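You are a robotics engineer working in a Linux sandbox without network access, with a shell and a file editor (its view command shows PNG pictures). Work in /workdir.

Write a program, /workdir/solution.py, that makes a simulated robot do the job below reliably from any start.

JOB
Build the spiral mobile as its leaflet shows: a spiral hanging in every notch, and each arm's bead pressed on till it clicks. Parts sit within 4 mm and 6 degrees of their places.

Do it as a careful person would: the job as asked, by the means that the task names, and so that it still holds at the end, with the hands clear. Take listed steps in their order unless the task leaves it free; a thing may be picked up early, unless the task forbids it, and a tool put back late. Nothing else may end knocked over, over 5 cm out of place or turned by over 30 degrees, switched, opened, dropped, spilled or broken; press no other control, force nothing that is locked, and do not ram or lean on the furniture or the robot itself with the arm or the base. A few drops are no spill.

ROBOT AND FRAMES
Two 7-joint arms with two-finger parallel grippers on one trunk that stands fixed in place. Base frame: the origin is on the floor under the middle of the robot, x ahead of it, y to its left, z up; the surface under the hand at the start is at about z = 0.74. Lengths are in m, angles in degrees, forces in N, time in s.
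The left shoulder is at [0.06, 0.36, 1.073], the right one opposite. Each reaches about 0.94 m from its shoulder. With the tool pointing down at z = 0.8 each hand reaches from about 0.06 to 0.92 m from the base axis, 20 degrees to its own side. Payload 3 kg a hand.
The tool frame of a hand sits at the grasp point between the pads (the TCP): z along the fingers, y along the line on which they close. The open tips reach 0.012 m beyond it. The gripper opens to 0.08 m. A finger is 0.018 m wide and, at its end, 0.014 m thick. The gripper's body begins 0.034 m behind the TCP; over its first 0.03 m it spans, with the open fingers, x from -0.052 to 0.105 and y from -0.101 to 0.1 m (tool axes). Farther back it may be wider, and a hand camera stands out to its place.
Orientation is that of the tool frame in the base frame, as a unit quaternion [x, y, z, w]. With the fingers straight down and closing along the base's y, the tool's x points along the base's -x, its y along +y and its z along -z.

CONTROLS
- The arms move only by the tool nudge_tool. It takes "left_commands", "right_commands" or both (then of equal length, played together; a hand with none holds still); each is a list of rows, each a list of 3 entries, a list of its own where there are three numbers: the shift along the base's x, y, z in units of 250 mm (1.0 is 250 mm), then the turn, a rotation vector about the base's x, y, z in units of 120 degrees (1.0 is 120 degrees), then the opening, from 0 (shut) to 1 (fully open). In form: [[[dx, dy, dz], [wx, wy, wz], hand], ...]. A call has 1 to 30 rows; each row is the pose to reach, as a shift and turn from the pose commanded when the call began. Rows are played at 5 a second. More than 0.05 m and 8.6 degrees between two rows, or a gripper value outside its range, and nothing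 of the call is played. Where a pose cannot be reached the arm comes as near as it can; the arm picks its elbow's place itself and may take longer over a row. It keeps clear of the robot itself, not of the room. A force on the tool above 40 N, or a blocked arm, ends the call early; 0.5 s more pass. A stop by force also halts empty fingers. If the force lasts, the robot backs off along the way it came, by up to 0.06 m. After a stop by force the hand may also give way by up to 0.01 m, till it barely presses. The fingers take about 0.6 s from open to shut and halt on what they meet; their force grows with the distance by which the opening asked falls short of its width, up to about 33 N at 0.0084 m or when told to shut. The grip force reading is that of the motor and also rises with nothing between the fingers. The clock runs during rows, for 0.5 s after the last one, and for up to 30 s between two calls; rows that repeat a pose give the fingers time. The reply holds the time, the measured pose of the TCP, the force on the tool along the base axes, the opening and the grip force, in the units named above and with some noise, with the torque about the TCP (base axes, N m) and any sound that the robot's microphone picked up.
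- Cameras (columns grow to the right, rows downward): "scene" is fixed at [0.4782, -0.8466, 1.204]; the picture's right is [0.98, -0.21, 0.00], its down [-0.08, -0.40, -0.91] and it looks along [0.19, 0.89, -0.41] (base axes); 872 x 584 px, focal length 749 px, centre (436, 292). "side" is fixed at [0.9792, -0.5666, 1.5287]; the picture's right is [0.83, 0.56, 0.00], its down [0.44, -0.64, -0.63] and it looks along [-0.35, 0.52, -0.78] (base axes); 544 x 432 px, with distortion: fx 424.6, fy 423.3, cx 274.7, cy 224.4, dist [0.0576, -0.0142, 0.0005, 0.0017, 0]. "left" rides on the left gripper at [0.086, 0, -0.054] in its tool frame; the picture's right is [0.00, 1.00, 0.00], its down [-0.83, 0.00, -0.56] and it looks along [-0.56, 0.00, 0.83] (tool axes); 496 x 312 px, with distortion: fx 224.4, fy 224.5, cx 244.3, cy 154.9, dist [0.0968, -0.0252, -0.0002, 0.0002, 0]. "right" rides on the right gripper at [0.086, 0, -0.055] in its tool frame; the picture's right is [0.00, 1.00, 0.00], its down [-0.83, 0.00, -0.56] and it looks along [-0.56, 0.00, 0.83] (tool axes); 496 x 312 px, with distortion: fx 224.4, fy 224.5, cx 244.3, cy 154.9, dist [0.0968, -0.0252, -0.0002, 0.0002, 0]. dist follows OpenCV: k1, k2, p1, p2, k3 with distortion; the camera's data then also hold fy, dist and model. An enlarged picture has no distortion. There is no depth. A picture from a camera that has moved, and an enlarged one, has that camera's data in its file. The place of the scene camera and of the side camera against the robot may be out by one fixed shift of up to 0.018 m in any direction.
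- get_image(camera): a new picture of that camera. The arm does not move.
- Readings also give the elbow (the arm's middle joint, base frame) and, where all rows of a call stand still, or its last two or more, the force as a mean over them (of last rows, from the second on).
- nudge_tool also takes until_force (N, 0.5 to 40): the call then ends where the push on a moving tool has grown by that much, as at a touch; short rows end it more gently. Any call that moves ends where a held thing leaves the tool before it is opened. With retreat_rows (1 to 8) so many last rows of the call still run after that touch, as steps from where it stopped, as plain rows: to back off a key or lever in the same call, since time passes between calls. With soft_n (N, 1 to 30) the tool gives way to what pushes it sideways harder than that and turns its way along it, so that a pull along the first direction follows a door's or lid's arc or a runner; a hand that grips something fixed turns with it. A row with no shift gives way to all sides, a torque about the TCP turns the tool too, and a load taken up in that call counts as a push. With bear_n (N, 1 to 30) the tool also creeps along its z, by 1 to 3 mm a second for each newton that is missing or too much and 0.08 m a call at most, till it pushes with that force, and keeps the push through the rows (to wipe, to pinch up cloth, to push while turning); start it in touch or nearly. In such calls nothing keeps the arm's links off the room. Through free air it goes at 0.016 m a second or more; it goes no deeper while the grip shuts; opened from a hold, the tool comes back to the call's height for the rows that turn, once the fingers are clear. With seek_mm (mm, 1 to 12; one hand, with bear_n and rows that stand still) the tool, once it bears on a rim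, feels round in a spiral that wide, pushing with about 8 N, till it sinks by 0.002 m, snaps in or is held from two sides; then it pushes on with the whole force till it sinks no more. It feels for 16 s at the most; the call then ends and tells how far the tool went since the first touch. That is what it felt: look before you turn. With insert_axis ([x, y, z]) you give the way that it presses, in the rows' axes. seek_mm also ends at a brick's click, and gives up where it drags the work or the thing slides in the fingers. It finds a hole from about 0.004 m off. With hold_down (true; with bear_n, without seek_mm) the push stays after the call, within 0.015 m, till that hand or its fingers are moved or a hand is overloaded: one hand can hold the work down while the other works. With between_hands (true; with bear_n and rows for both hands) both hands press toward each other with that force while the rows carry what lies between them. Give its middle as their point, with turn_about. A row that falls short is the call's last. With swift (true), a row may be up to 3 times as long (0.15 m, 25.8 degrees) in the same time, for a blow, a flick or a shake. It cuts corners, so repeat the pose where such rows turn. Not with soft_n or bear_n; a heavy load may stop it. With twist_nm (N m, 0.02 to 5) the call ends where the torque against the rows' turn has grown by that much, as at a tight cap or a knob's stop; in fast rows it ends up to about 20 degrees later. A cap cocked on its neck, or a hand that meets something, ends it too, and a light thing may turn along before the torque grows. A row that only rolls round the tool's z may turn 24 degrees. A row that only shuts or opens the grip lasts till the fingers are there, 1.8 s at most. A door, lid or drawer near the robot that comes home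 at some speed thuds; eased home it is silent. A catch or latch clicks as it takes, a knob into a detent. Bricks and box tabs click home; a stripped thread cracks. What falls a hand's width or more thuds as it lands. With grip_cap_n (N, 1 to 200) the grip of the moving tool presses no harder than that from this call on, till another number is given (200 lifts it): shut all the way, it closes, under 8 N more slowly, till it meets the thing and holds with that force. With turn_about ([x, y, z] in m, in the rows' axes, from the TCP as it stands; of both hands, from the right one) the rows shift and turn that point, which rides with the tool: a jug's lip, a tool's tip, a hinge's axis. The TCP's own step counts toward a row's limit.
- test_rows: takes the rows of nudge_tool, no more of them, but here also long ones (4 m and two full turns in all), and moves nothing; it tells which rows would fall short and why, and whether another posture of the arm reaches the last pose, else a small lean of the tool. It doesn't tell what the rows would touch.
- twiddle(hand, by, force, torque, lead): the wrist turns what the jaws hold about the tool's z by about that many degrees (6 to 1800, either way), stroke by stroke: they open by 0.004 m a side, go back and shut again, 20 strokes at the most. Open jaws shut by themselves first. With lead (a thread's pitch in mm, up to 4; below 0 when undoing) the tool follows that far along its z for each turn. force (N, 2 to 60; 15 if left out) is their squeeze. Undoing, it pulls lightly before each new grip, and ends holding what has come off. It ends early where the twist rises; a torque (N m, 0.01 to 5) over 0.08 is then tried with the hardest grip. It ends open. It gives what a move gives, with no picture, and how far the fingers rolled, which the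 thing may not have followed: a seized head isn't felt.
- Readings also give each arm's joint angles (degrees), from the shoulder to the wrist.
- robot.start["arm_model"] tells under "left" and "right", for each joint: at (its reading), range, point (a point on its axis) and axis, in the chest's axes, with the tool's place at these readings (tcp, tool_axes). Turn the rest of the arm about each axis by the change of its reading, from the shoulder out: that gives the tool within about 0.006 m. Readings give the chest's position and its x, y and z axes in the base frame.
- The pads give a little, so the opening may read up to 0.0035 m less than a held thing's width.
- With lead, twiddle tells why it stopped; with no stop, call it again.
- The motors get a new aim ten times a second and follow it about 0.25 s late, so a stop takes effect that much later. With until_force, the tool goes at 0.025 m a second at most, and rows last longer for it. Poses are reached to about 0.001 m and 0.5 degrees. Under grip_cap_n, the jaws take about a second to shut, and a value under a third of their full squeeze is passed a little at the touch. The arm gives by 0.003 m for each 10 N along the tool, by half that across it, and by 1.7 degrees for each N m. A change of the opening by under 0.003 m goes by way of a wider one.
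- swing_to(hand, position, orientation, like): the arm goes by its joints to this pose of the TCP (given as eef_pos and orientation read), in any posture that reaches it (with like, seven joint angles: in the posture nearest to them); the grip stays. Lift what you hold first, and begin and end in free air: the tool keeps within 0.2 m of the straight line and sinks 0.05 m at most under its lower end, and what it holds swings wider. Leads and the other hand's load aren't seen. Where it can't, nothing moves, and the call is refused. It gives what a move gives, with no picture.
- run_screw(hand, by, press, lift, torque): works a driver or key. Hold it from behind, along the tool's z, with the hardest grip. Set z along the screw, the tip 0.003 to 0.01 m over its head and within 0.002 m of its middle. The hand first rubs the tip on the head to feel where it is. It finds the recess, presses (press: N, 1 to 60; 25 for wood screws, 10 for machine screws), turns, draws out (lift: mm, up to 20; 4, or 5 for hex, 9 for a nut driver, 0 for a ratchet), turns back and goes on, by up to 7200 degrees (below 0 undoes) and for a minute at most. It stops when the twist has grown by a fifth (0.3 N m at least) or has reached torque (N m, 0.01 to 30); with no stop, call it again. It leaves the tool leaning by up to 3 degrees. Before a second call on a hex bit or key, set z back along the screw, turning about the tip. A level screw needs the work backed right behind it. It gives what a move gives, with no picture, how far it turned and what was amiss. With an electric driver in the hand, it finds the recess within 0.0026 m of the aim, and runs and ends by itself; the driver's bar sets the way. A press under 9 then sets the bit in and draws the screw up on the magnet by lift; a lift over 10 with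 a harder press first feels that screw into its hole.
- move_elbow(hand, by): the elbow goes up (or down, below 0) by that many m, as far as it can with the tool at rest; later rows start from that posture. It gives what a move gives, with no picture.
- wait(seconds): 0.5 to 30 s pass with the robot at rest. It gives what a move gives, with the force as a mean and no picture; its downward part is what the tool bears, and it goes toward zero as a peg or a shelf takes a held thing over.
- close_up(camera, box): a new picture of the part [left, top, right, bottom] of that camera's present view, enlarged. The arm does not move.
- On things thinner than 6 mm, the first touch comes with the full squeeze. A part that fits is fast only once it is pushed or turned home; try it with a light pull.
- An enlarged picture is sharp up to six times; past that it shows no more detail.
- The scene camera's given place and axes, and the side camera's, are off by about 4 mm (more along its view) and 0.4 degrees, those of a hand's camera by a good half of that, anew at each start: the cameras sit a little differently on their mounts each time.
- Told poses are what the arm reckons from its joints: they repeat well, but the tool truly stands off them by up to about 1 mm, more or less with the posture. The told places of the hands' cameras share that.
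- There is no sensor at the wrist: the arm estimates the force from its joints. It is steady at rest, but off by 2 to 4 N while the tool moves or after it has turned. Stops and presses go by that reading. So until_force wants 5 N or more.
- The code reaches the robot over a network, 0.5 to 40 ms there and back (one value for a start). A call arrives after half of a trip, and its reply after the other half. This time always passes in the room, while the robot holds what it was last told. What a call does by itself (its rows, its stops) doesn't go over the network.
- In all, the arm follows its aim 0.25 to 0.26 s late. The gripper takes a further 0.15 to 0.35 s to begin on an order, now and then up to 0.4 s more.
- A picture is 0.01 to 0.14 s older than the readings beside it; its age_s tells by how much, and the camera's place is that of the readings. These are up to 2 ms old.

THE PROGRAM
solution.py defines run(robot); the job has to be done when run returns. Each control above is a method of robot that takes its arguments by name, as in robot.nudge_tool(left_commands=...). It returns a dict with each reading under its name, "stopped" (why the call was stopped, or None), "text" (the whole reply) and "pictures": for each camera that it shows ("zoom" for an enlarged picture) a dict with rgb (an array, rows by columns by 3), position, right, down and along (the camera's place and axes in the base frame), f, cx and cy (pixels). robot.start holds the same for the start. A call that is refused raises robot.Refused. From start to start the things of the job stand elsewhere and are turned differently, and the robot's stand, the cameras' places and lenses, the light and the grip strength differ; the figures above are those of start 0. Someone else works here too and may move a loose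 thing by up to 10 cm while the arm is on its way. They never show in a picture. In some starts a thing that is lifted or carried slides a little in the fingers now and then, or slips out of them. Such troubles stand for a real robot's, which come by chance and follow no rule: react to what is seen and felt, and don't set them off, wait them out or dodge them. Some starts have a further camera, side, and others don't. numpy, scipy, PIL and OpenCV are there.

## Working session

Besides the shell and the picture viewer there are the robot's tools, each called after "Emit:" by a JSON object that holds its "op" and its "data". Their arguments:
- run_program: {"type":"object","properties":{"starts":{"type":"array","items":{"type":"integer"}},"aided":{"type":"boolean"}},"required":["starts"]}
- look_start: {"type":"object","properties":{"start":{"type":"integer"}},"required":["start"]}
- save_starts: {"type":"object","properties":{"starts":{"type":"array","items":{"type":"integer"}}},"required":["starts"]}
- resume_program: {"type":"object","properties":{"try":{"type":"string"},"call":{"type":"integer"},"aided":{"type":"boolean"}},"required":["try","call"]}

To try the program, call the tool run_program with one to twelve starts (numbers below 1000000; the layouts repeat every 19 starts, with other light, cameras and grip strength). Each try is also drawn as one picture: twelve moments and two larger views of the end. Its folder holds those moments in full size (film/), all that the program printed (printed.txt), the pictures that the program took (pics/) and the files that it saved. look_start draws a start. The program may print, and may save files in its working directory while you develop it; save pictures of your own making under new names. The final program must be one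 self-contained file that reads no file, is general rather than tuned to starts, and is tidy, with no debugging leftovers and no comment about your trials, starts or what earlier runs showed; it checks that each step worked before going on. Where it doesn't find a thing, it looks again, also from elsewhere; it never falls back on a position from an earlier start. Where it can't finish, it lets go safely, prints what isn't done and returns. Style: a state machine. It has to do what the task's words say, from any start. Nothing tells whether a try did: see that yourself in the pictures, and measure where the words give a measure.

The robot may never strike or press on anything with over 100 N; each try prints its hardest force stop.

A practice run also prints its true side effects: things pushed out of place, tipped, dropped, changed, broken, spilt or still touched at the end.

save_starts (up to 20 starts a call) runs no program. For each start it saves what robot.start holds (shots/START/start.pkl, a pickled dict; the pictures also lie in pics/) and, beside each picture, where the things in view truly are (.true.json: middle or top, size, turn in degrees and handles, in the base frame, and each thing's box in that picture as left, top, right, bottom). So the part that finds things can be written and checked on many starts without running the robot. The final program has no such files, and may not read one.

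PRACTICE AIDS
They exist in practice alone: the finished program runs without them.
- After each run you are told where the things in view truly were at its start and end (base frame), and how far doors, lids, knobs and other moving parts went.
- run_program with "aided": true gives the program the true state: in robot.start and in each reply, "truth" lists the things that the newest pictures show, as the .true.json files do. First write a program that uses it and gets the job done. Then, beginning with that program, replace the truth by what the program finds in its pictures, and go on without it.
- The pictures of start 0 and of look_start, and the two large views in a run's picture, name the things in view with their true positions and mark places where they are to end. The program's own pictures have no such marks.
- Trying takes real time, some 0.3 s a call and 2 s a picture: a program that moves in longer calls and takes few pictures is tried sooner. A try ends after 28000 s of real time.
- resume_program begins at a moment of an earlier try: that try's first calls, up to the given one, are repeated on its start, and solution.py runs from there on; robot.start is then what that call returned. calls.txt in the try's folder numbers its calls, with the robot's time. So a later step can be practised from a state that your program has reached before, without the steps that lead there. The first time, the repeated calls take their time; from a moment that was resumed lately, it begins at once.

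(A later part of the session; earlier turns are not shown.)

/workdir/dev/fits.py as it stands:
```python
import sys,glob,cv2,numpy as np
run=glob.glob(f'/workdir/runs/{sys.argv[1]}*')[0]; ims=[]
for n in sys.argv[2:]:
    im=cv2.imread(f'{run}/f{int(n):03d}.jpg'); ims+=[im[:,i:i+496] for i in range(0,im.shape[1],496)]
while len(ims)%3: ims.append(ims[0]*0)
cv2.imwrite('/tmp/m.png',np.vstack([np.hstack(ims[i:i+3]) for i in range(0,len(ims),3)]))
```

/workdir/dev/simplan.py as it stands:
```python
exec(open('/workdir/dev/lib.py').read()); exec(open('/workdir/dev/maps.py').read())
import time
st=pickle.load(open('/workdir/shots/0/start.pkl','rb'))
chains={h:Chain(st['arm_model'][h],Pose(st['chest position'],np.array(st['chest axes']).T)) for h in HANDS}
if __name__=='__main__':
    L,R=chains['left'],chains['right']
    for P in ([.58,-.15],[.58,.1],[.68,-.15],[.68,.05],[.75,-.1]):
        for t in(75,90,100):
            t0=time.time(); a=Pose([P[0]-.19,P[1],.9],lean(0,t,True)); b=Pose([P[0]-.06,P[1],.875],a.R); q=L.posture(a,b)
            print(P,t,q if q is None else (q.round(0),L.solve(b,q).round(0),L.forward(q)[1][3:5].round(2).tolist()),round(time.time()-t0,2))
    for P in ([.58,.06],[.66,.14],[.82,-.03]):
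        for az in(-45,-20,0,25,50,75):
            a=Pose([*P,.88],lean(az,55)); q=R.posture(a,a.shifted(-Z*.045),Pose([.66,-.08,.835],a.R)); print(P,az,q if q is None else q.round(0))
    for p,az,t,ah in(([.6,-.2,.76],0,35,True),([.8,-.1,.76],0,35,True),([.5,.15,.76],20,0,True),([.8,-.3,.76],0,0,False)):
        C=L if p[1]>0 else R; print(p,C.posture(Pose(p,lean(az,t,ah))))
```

View /tmp/m.png

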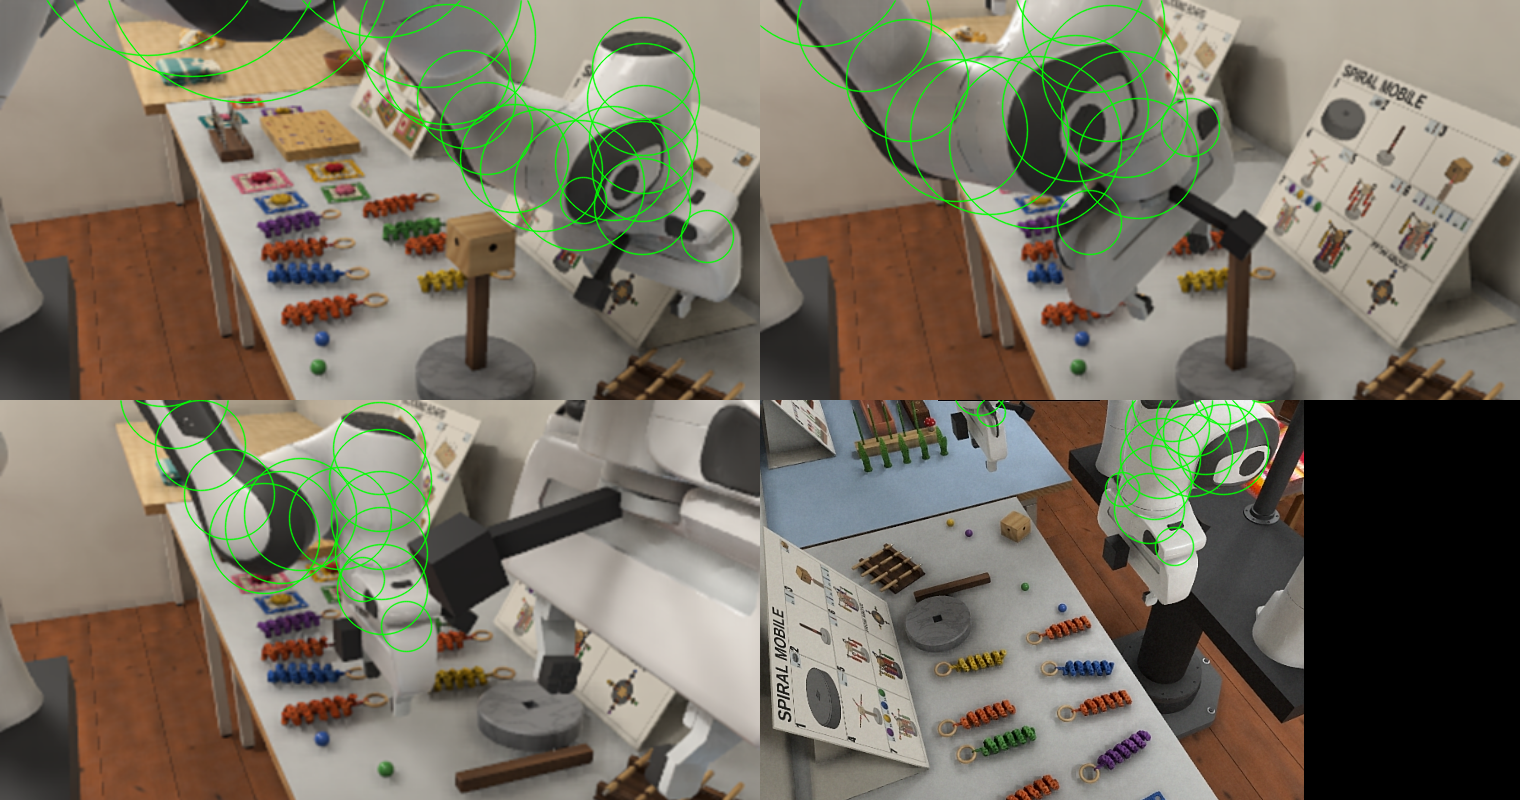

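```bash
cd /workdir; awk '/== press_bead/{c++} c>=1' runs/021_start6/log.txt | grep -v "go<\|grip<" | cut -c1-175 | sed -n '12,52p'; grep -B9 -A3 "fingers missed the blue" runs/021_start6/log.txt | head -12 | cut -c1-200
```

```text
[957] t=1298 swing r swing<travel<travel<grip_hub p=[0.6358, 0.0653, 1.032] F=[4.0, -2.2, 1.3] o=0.0799 q=[34, 32, 3, 78, -2, 69, -143]  
   fit 101 fit_hub<view_hub<grip_hub<press_bead sup=0.91 p=[0.6372 0.0661 0.9258] yaw=-1.0 d=[ 0.9  1.2 -0.1] r=[ 0.2 -0.  -1.5] | true hub err=[ 1.2 -0.9 -0.2] yaw=-1.0 tilt=
[964] t=1307 swing l swing<travel<travel<come_to_arm p=[0.3809, 0.6123, 1.0824] F=[-2.2, 1.8, 5.7] o=0.0183 q=[-28, -18, -3, 135, -17, 76, -15]  
[965] t=1309 swing l swing<travel<travel<come_to_arm p=[0.4515, 0.5443, 1.0745] F=[-0.5, 1.7, 6.0] o=0.0183 q=[1, -17, -6, 145, -62, 73, -23]  
[966] t=1311 swing l swing<travel<travel<come_to_arm p=[0.5325, 0.346, 1.0824] F=[1.0, -0.2, 6.7] o=0.0183 q=[30, -17, -9, 154, -107, 71, -32]  
[967] t=1313 swing l swing<travel<travel<come_to_arm p=[0.4404, 0.0684, 1.0792] F=[0.5, -0.1, 5.8] o=0.0183 q=[61, -16, -7, 157, -121, 69, -34]  
   fit 102 inspect<come_to_arm<press_bead sup=0.05 p=[0.4466 0.0686 0.919 ] yaw=-1.1 d=[0.1 0.  0.1] r=[-0.  0. -0.] | true spiral err=[-90.5   2.6  -2.5] yaw=-91.0 tilt=1
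[972] t=1324 nudge r step<release_hub<press_bead p=[0.6363, 0.0653, 1.0325] F=[-0.4, 0.3, -2.5] o=0.0685 q=[33, 32, 5, 78, -3, 70, -141]  
   trouble in press_bead the yellow bead doesn't sit right in the fingers
!! Trouble with the beads: the yellow bead doesn't sit right in the fingers.
== press_bead [2] real=860
== turn_to [0] real=860
[974] t=1328 nudge l step<travel<travel<visit p=[0.4399, 0.0688, 1.0985] F=[2.0, 0.9, 0.7] o=0.0183 q=[61, -20, -7, 157, -120, 68, -37]  
[975] t=1330 swing l swing<travel<travel<visit p=[0.4939, 0.3601, 1.0849] F=[0.6, 2.6, -1.6] o=0.0181 q=[25, -19, -5, 145, -62, 72, -25]  
[976] t=1332 swing l swing<travel<travel<visit p=[0.4598, 0.4701, 1.1006] F=[0.5, 3.3, -3.7] o=0.0181 q=[-13, -19, -1, 132, -3, 76, -13]  
[979] t=1334 swing r swing<travel<travel<grip_hub p=[0.6355, 0.0653, 1.032] F=[0.1, 1.1, -1.5] o=0.0799 q=[33, 32, 5, 78, -3, 70, -141]  
   fit 103 fit_hub<view_hub<grip_hub<press_bead sup=0.93 p=[0.6369 0.0655 0.9259] yaw=-1.1 d=[ 0.8  0.3 -0.1] r=[ 0.2 -0.  -0.1] | true hub err=[ 0.9 -0.5 -0.1] yaw=-1.0 tilt=
[986] t=1344 swing l swing<travel<travel<come_to_arm p=[0.3811, 0.6121, 1.0822] F=[0.9, 4.9, -2.6] o=0.0181 q=[-28, -18, -3, 135, -17, 75, -16]  
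[987] t=1346 swing l swing<travel<travel<come_to_arm p=[0.45, 0.5457, 1.0738] F=[0.3, 3.8, -2.0] o=0.0181 q=[0, -18, -5, 145, -62, 73, -24]  
[988] t=1348 swing l swing<travel<travel<come_to_arm p=[0.5326, 0.3462, 1.0829] F=[0.2, 2.5, -0.2] o=0.0181 q=[30, -17, -9, 154, -107, 71, -32]  
[990] t=1351 nudge r step<release_hub<press_bead p=[0.6364, 0.0655, 1.0323] F=[1.1, 2.7, -0.5] o=0.0685 q=[34, 32, 4, 78, -2, 70, -141]  
   trouble in press_bead swing_to was refused: it found no way there; nothing moved
!! Trouble with the beads: swing_to was refused: it found no way there; nothing moved.
== let_go [] real=892
[992] t=1355 swing r swing<travel<travel<visit p=[0.627, -0.2518, 1.0939] F=[0.3, 4.6, -0.1] o=0.0799 q=[12, 7, 0, 105, -2, 72, -78]  
[993] t=1357 swing r swing<travel<travel<visit p=[0.4598, -0.4705, 1.0999] F=[1.7, 3.5, -0.7] o=0.0799 q=[-11, -19, -3, 132, -3, 76, -13]  
== put_back ['left'] real=897
[994] t=1360 swing l swing<travel<travel<lay_down p=[0.4654, 0.2985, 0.9689] F=[1.2, 3.5, -6.7] o=0.0181 q=[26, -12, -4, 151, -54, 55, -94]  
[995] t=1362 swing l swing<travel<travel<lay_down p=[0.4635, 0.1935, 0.9439] F=[1.1, 2.7, -8.0] o=0.0181 q=[23, -7, -1, 148, 0, 39, -157]  
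[1002] t=1378 nudge l step<travel<travel<visit p=[0.4645, 0.193, 0.9437] F=[-1.9, -0.6, -1.3] o=0.036 q=[20, -7, 3, 148, 0, 39, -158]  
[1003] t=1380 swing l swing<travel<travel<visit p=[0.4949, 0.3315, 1.018] F=[0.0, 0.5, 1.2] o=0.036 q=[4, -13, 0, 140, -2, 58, -85]  
[1004] t=1382 swing l swing<travel<travel<visit p=[0.4599, 0.47, 1.1001] F=[-3.1, 2.8, 4.7] o=0.036 q=[-12, -18, -2, 132, -3, 76, -13]  
== press_bead [2] real=914
== take ['left', 'yellow bead', True] real=914
[1006] t=1387 swing l swing<travel<travel<close_in p=[0.4949, 0.331, 1.0179] F=[-0.7, 1.0, 1.1] o=0.0799 q=[6, -13, -1, 140, -2, 57, -85]  
[1007] t=1389 swing l swing<travel<travel<close_in p=[0.4632, 0.1932, 0.9435] F=[0.3, 0.1, -0.4] o=0.0799 q=[22, -7, 1, 148, 0, 39, -157]  
   fit 104 close_in<take<fetch<press_bead sup=0.94 p=[0.4623 0.1919 0.747 ] yaw=0.0 d=[-0.1 -0.6  0. ] r=[0. 0. 0.] | true spiral err=[-228.2   24.9 -117. ] yaw=-176.0 tilt=1
== turn_to [0] real=927
[1019] t=1407 nudge l step<travel<travel<visit p=[0.4619, 0.192, 0.9442] F=[-0.1, -0.2, -0.8] o=0.0181 q=[21, -7, 2, 148, 1, 39, -158]  
[1020] t=1409 swing l swing<travel<travel<visit p=[0.4945, 0.3301, 1.0183] F=[-0.6, 1.5, 2.7] o=0.0183 q=[5, -13, -1, 140, -1, 58, -85]  
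[1021] t=1412 swing l swing<travel<travel<visit p=[0.4599, 0.47, 1.1001] F=[-3.3, 1.4, 4.0] o=0.0176 q=[-12, -18, -2, 132, -3, 76, -13]  
[63] t=84 nudge l step<go<take<relay p=[0.4744, 0.0931, 0.8134] F=[2.6, -0.9, -6.0] o=0.04 q=[30, 19, 2, 138, -2, 23, -146]  
[64] t=87 nudge l step<go<take<relay p=[0.4741, 0.0928, 0.7544] F=[0.1, -2.9, 0.5] o=0.04 q=[30, 29, 2, 136, -3, 16, -145]  
[65] t=88 nudge l step<go<take<relay p=[0.4745, 0.0939, 0.7531] F=[0.1, -0.3, -0.4] o=0.04 q=[31, 29, 2, 136, -4, 14, -145]  
[66] t=89 nudge l step<go<take<relay p=[0.4746, 0.094, 0.753] F=[-0.2, 0.4, -0.3] o=0.04 q=[30, 29, 2, 136, -3, 15, -145]  
[67] t=91 nudge l grip<take<relay<clear p=[0.4741, 0.0931, 0.7532] F=[-0.2, 0.9, -0.5] o=0.0 q=[30, 29, 2, 136, -3, 15, -145]  
[68] t=92 nudge l grip<leaving<take<relay p=[0.4741, 0.0931, 0.7532] F=[0.0, 0.9, -0.6] o=0.04 q=[30, 29, 2, 136, -3, 15, -145]  
[69] t=94 nudge l step<go<leaving<take p=[0.4742, 0.0944, 0.8047] F=[-1.2, 1.9, -0.6] o=0.04 q=[30, 21, 2, 138, -2, 21, -146]  
[70] t=94 nudge l step<go<leaving<take p=[0.4747, 0.0929, 0.8022] F=[0.2, 1.6, -0.7] o=0.04 q=[30, 21, 2, 138, -2, 21, -146]  
[71] t=95 nudge l step<go<leaving<take p=[0.4737, 0.0934, 0.8037] F=[1.2, 2.0, 0.1] o=0.04 q=[30, 21, 2, 138, -2, 21, -146]  
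   trouble in take the fingers missed the blue bead
   trouble in relay the fingers missed the blue bead
   trouble in clear the fingers missed the blue bead
```

```bash
cd /workdir && grep "   fit " runs/021_start6/log.txt | grep "close_in" | grep "relay\|bead" | cut -c1-130; grep "grip<take" runs/021_start6/log.txt | grep "o=0.01[6-9]\|o=0.0 " | grep "relay\|bead" | cut -c1-130; python3 dev/fits.py 021_start6 2 3 4 102 104 106
```

```text
   fit 1 close_in<take<relay<clear sup=0.83 p=[0.7449 0.1336 0.747 ] yaw=0.0 d=[ 0.3 -0.2  0. ] r=[0. 0. 0.] | true bead err=[ 0.9
   fit 2 close_in<take<relay<clear sup=0.90 p=[0.4743 0.0934 0.747 ] yaw=0.0 d=[ 0.4 -0.3  0. ] r=[0. 0. 0.] | true foot err=[-130
   fit 3 close_in<take<relay<clear sup=0.00 p=[0.4744 0.0934 0.747 ] yaw=0.0 d=[0. 0. 0.] r=[0. 0. 0.] | true foot err=[-130.6  -4
   fit 4 close_in<take<relay<clear sup=0.88 p=[0.4285 0.1216 0.747 ] yaw=0.0 d=[ 0.4 -0.2  0. ] r=[0. 0. 0.] | true foot err=[-176
   fit 66 close_in<take<relay<fetch sup=0.90 p=[0.757  0.3355 0.7539] yaw=0.6 d=[-0.2 -0.4 -0.1] r=[ 0.   0.5 -0. ] | true spiral 
   fit 100 close_in<take<fetch<press_bead sup=0.79 p=[0.4635 0.1935 0.747 ] yaw=0.0 d=[ 0.2 -0.3  0. ] r=[0. 0. 0.] | true spiral 
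   fit 104 close_in<take<fetch<press_bead sup=0.94 p=[0.4623 0.1919 0.747 ] yaw=0.0 d=[-0.1 -0.6  0. ] r=[0. 0. 0.] | true spiral 
   fit 108 close_in<take<fetch<press_bead sup=0.81 p=[0.4654 0.1906 0.747 ] yaw=0.0 d=[0.4 0.2 0. ] r=[0. 0. 0.] | true spiral err
[47] t=56 nudge l grip<take<relay<clear p=[0.7448, 0.1337, 0.7536] F=[-0.2, 0.0, 1.0] o=0.0185 q=[18, 56, 1, 80, -1, 44, -162]  
[67] t=91 nudge l grip<take<relay<clear p=[0.4741, 0.0931, 0.7532] F=[-0.2, 0.9, -0.5] o=0.0 q=[30, 29, 2, 136, -3, 15, -145]  
[88] t=112 nudge l grip<take<relay<clear p=[0.4286, 0.1215, 0.7532] F=[0.1, -0.2, 0.5] o=0.0188 q=[31, 25, 2, 146, -2, 9, -146]  
[951] t=1285 nudge l grip<take<fetch<press_bead p=[0.4638, 0.1934, 0.7531] F=[0.1, -0.3, -0.4] o=0.0183 q=[22, 24, 0, 146, -1, 9, 
[1015] t=1401 nudge l grip<take<fetch<press_bead p=[0.4621, 0.1921, 0.7532] F=[0.6, 0.6, -1.3] o=0.0181 q=[21, 24, 1, 146, -2, 9, 
[1093] t=1528 nudge l grip<take<fetch<press_bead p=[0.4654, 0.191, 0.753] F=[-0.4, 0.0, 0.7] o=0.0181 q=[22, 25, 1, 146, -2, 10, -
```

View /tmp/m.png

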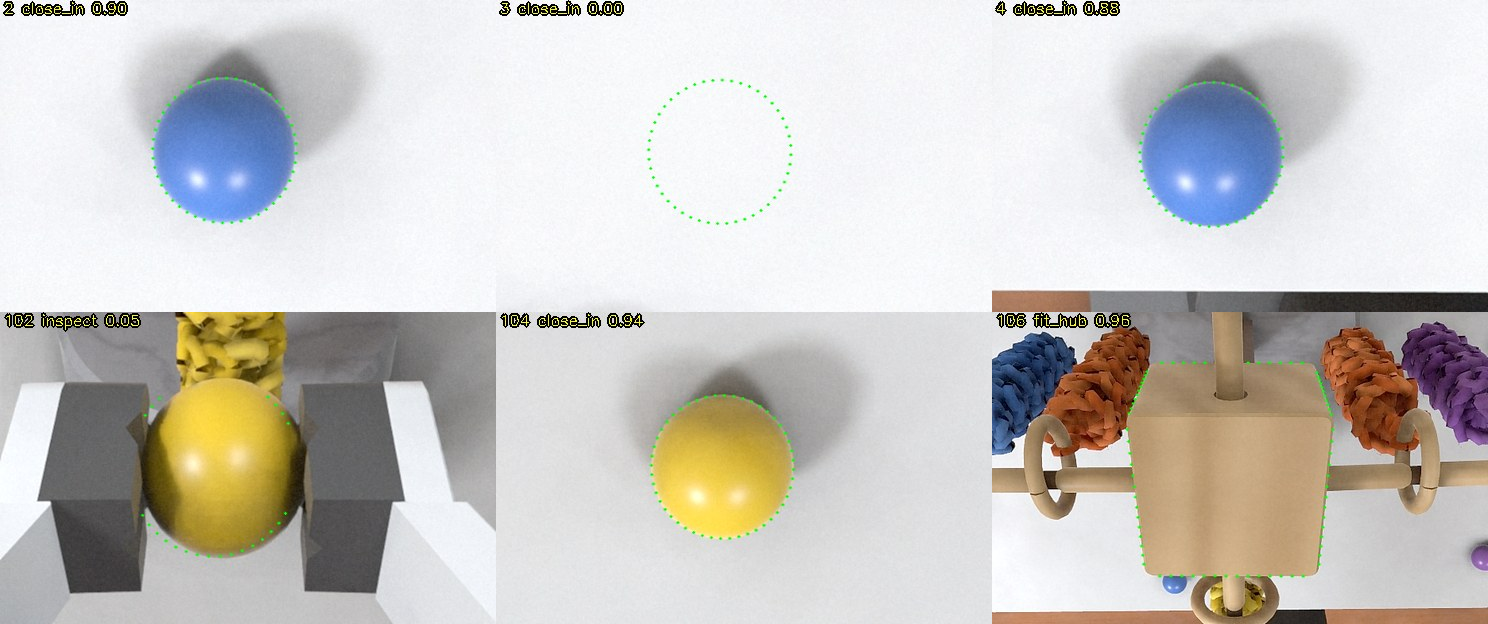

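```bash
cd /workdir && awk '/== press_bead/{c++} c>=1' runs/021_start6/log.txt | awk '{print}' | cut -c1-140 | sed -n '/^\[1093\]/,$p' | grep "nudge l\|swing l\|!!" | head -24; tail -30 runs/021_start6/calls.txt | cut -c1-200 | grep -i "thud\|left the\|slip" | head; ls runs/021_start6 | grep -v "^f\|^side"; grep "o=0.01" runs/021_start6/log.txt | awk '/nudge l|swing l/' | sed 's/.*o=\([0-9.]*\).*/\1/' | tr '\n' ' ' | tail -c 700
```

```text
[1093] t=1528 nudge l grip<take<fetch<press_bead p=[0.4654, 0.191, 0.753] F=[-0.4, 0.0, 0.7] o=0.0181 q=[22, 25, 1, 146, -2, 10, -156]  
[1094] t=1530 nudge l step<go<leaving<take p=[0.4652, 0.1908, 0.8036] F=[-0.5, -1.1, 0.7] o=0.0181 q=[20, 15, 2, 148, -2, 16, -156]  
[1095] t=1532 nudge l step<travel<travel<visit p=[0.4651, 0.1907, 0.9433] F=[-1.4, -0.6, 0.4] o=0.0181 q=[19, -7, 4, 148, 1, 39, -158]  
[1096] t=1534 swing l swing<travel<travel<visit p=[0.4959, 0.3305, 1.018] F=[-2.2, 1.3, 3.5] o=0.0176 q=[4, -13, 0, 140, -1, 57, -86]  
[1097] t=1537 swing l swing<travel<travel<visit p=[0.4598, 0.4706, 1.1] F=[-1.4, 1.6, 6.1] o=0.0176 q=[-13, -18, -1, 132, -3, 76, -13]  
[1098] t=1538 nudge l step<go<travel<travel p=[0.4599, 0.4692, 1.0998] F=[-1.4, 1.8, 5.8] o=0.0176 q=[-13, -19, -1, 133, -3, 76, -13]  
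[1099] t=1539 nudge l step<go<travel<travel p=[0.4604, 0.4701, 1.1001] F=[-1.9, 1.6, 5.5] o=0.0176 q=[-13, -19, -1, 132, -3, 76, -13]  
[1110] t=1554 swing l swing<travel<travel<come_to_arm p=[0.3815, 0.6124, 1.0827] F=[-3.8, 1.8, 7.5] o=0.0176 q=[-28, -18, -3, 135, -17, 75, 
[1111] t=1557 swing l swing<travel<travel<come_to_arm p=[0.4507, 0.5457, 1.0739] F=[-2.0, 1.1, 8.3] o=0.0176 q=[0, -18, -5, 145, -62, 73, -2
[1112] t=1559 swing l swing<travel<travel<come_to_arm p=[0.5328, 0.3465, 1.0829] F=[-0.9, 0.0, 8.7] o=0.0176 q=[30, -17, -9, 154, -107, 71, 
!! Trouble with the beads: swing_to was refused: it found no way there; nothing moved.
[1116] t=1565 swing l swing<travel<travel<visit p=[0.4693, 0.4763, 1.0728] F=[-1.0, 1.3, 9.1] o=0.0176 q=[7, -17, -4, 143, -54, 73, -23]  
[1117] t=1567 swing l swing<travel<travel<visit p=[0.46, 0.4703, 1.0999] F=[-3.7, 2.7, 7.1] o=0.0176 q=[-13, -18, -1, 132, -3, 76, -13]  
[1127] t=1579 swing l swing<travel<travel<come_to_arm p=[0.3806, 0.6118, 1.0819] F=[-3.1, 4.1, 7.7] o=0.0176 q=[-28, -18, -3, 135, -17, 75, 
[1128] t=1581 swing l swing<travel<travel<come_to_arm p=[0.4508, 0.5455, 1.0744] F=[-2.4, 3.0, 7.9] o=0.0176 q=[0, -17, -5, 145, -62, 73, -2
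[1129] t=1583 swing l swing<travel<travel<come_to_arm p=[0.5322, 0.3463, 1.0829] F=[-2.2, 0.6, 9.6] o=0.0176 q=[30, -17, -9, 155, -107, 71, 
[1130] t=1585 swing l swing<travel<travel<come_to_arm p=[0.4395, 0.0683, 1.0792] F=[0.1, -0.7, 10.1] o=0.0176 q=[62, -17, -7, 158, -121, 69,
[1131] t=1586 nudge l step<go<travel<travel p=[0.4404, 0.0695, 1.0787] F=[-0.4, -1.0, 10.5] o=0.0176 q=[61, -16, -7, 157, -121, 70, -34]  
[1132] t=1587 nudge l step<go<travel<travel p=[0.4399, 0.0685, 1.0788] F=[-0.3, -1.0, 10.0] o=0.0176 q=[62, -16, -7, 157, -120, 70, -34]  
[1133] t=1592 nudge l step<go<travel<travel p=[0.4407, 0.0682, 0.9639] F=[-0.3, 0.0, -1.4] o=0.0 q=[61, 5, -5, 156, -123, 79, -16] stopped i
!! Trouble with the beads: the yellow bead slipped out of the left hand.
[1142] t=1607 nudge l step<travel<travel<visit p=[0.4404, 0.0683, 1.1029] F=[-0.4, 0.6, -1.8] o=0.0 q=[58, -20, -5, 157, -120, 67, -37]  
[1143] t=1609 swing l swing<travel<travel<visit p=[0.4951, 0.3593, 1.0886] F=[-2.6, 2.2, -3.1] o=0.0 q=[21, -19, -2, 145, -61, 71, -25]  
[1144] t=1611 swing l swing<travel<travel<visit p=[0.4603, 0.4706, 1.1] F=[-2.5, 4.1, -4.9] o=0.0 q=[-13, -18, -1, 132, -3, 76, -13]  
calls.txt
log.txt
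pics
printed.txt
solution.py
world.pkl
0.0185 0.0185 0.0185 0.0185 0.0185 0.0183 0.0188 0.0188 0.0188 0.0188 0.0188 0.0188 0.0188 0.0188 0.0188 0.0188 0.0188 0.0183 0.0183 0.0183 0.0183 0.0183 0.0183 0.0183 0.0183 0.0183 0.0183 0.0183 0.0183 0.0181 0.0181 0.0181 0.0181 0.0181 0.0181 0.0181 0.0181 0.0181 0.0181 0.0181 0.0181 0.0181 0.0181 0.0181 0.0181 0.0181 0.0183 0.0176 0.0176 0.0176 0.0176 0.0176 0.0176 0.0176 0.0176 0.0176 0.0176 0.0176 0.0176 0.0176 0.0176 0.0176 0.0176 0.0176 0.0176 0.0176 0.0176 0.0176 0.0181 0.0181 0.0181 0.0176 0.0176 0.0176 0.0176 0.0176 0.0176 0.0176 0.0176 0.0176 0.0176 0.0176 0.0176 0.0176 0.0176 0.0176 
```

```bash
cd /workdir && grep "^\[1133\]" runs/021_start6/log.txt | cut -c130-600; grep "^\[113[4-9]\]" runs/021_start6/log.txt | grep -o "\['.*" ; python3 dev/fits.py 021_start6 $(ls runs/021_start6/f*.jpg | tail -4 | sed 's/.*f0*\([0-9]*\).jpg/\1/'); grep "inspect<come" runs/021_start6/log.txt | tail -3 | cut -c1-120; ls runs/021_start6/film; python3 -c "
import cv2
im=cv2.imread('runs/021_start6/film.png'); cv2.imwrite('/tmp/n.png',im[600:])"
```

```text
] stopped in row 5 (left hand): the held thing left the tool; the commanded pose is now the  ['heard: thud']
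   fit 96 inspect<come_to_arm<hang<hang_outer sup=0.83 p=[0.4413 0.0614 0.9621] yaw=-60.8 d=[-1.4  1.1  1.5] r=[ 0.5 -1.
   fit 102 inspect<come_to_arm<press_bead sup=0.05 p=[0.4466 0.0686 0.919 ] yaw=-1.1 d=[0.1 0.  0.1] r=[-0.  0. -0.] | t
   fit 107 inspect<come_to_arm<press_bead sup=0.00 p=[0.4464 0.0683 0.9183] yaw=179.4 d=[-0. -0. -0.] r=[0. 0. 0.] | tru
00_0s.png
01_47s.png
02_99s.png
03_157s.png
04_251s.png
05_387s.png
06_591s.png
07_734s.png
08_907s.png
09_1117s.png
10_1378s.png
11_1613s.png
```

View /tmp/n.png

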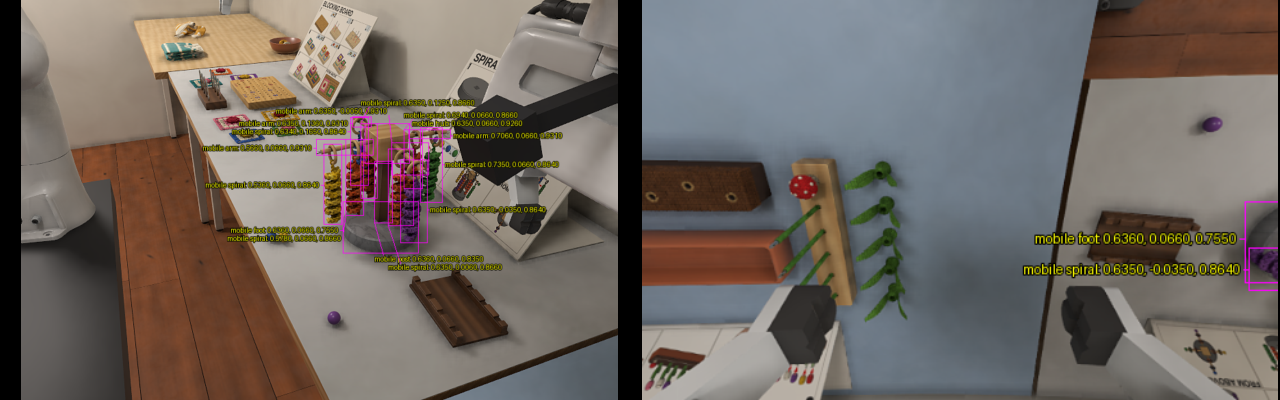

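```bash
cd /workdir && python3 -c "
import cv2,numpy as np
im=cv2.imread('runs/021_start6/film/11_1613s.png'); a=cv2.resize(im[170:330,200:400],None,fx=3,fy=3,interpolation=cv2.INTER_CUBIC)
b=cv2.imread('runs/021_start6/f107.jpg'); b=cv2.copyMakeBorder(b,0,480-312,0,0,0)
cv2.imwrite('/tmp/n.png',np.hstack([a,b]))"
```

```text
(no output)
```

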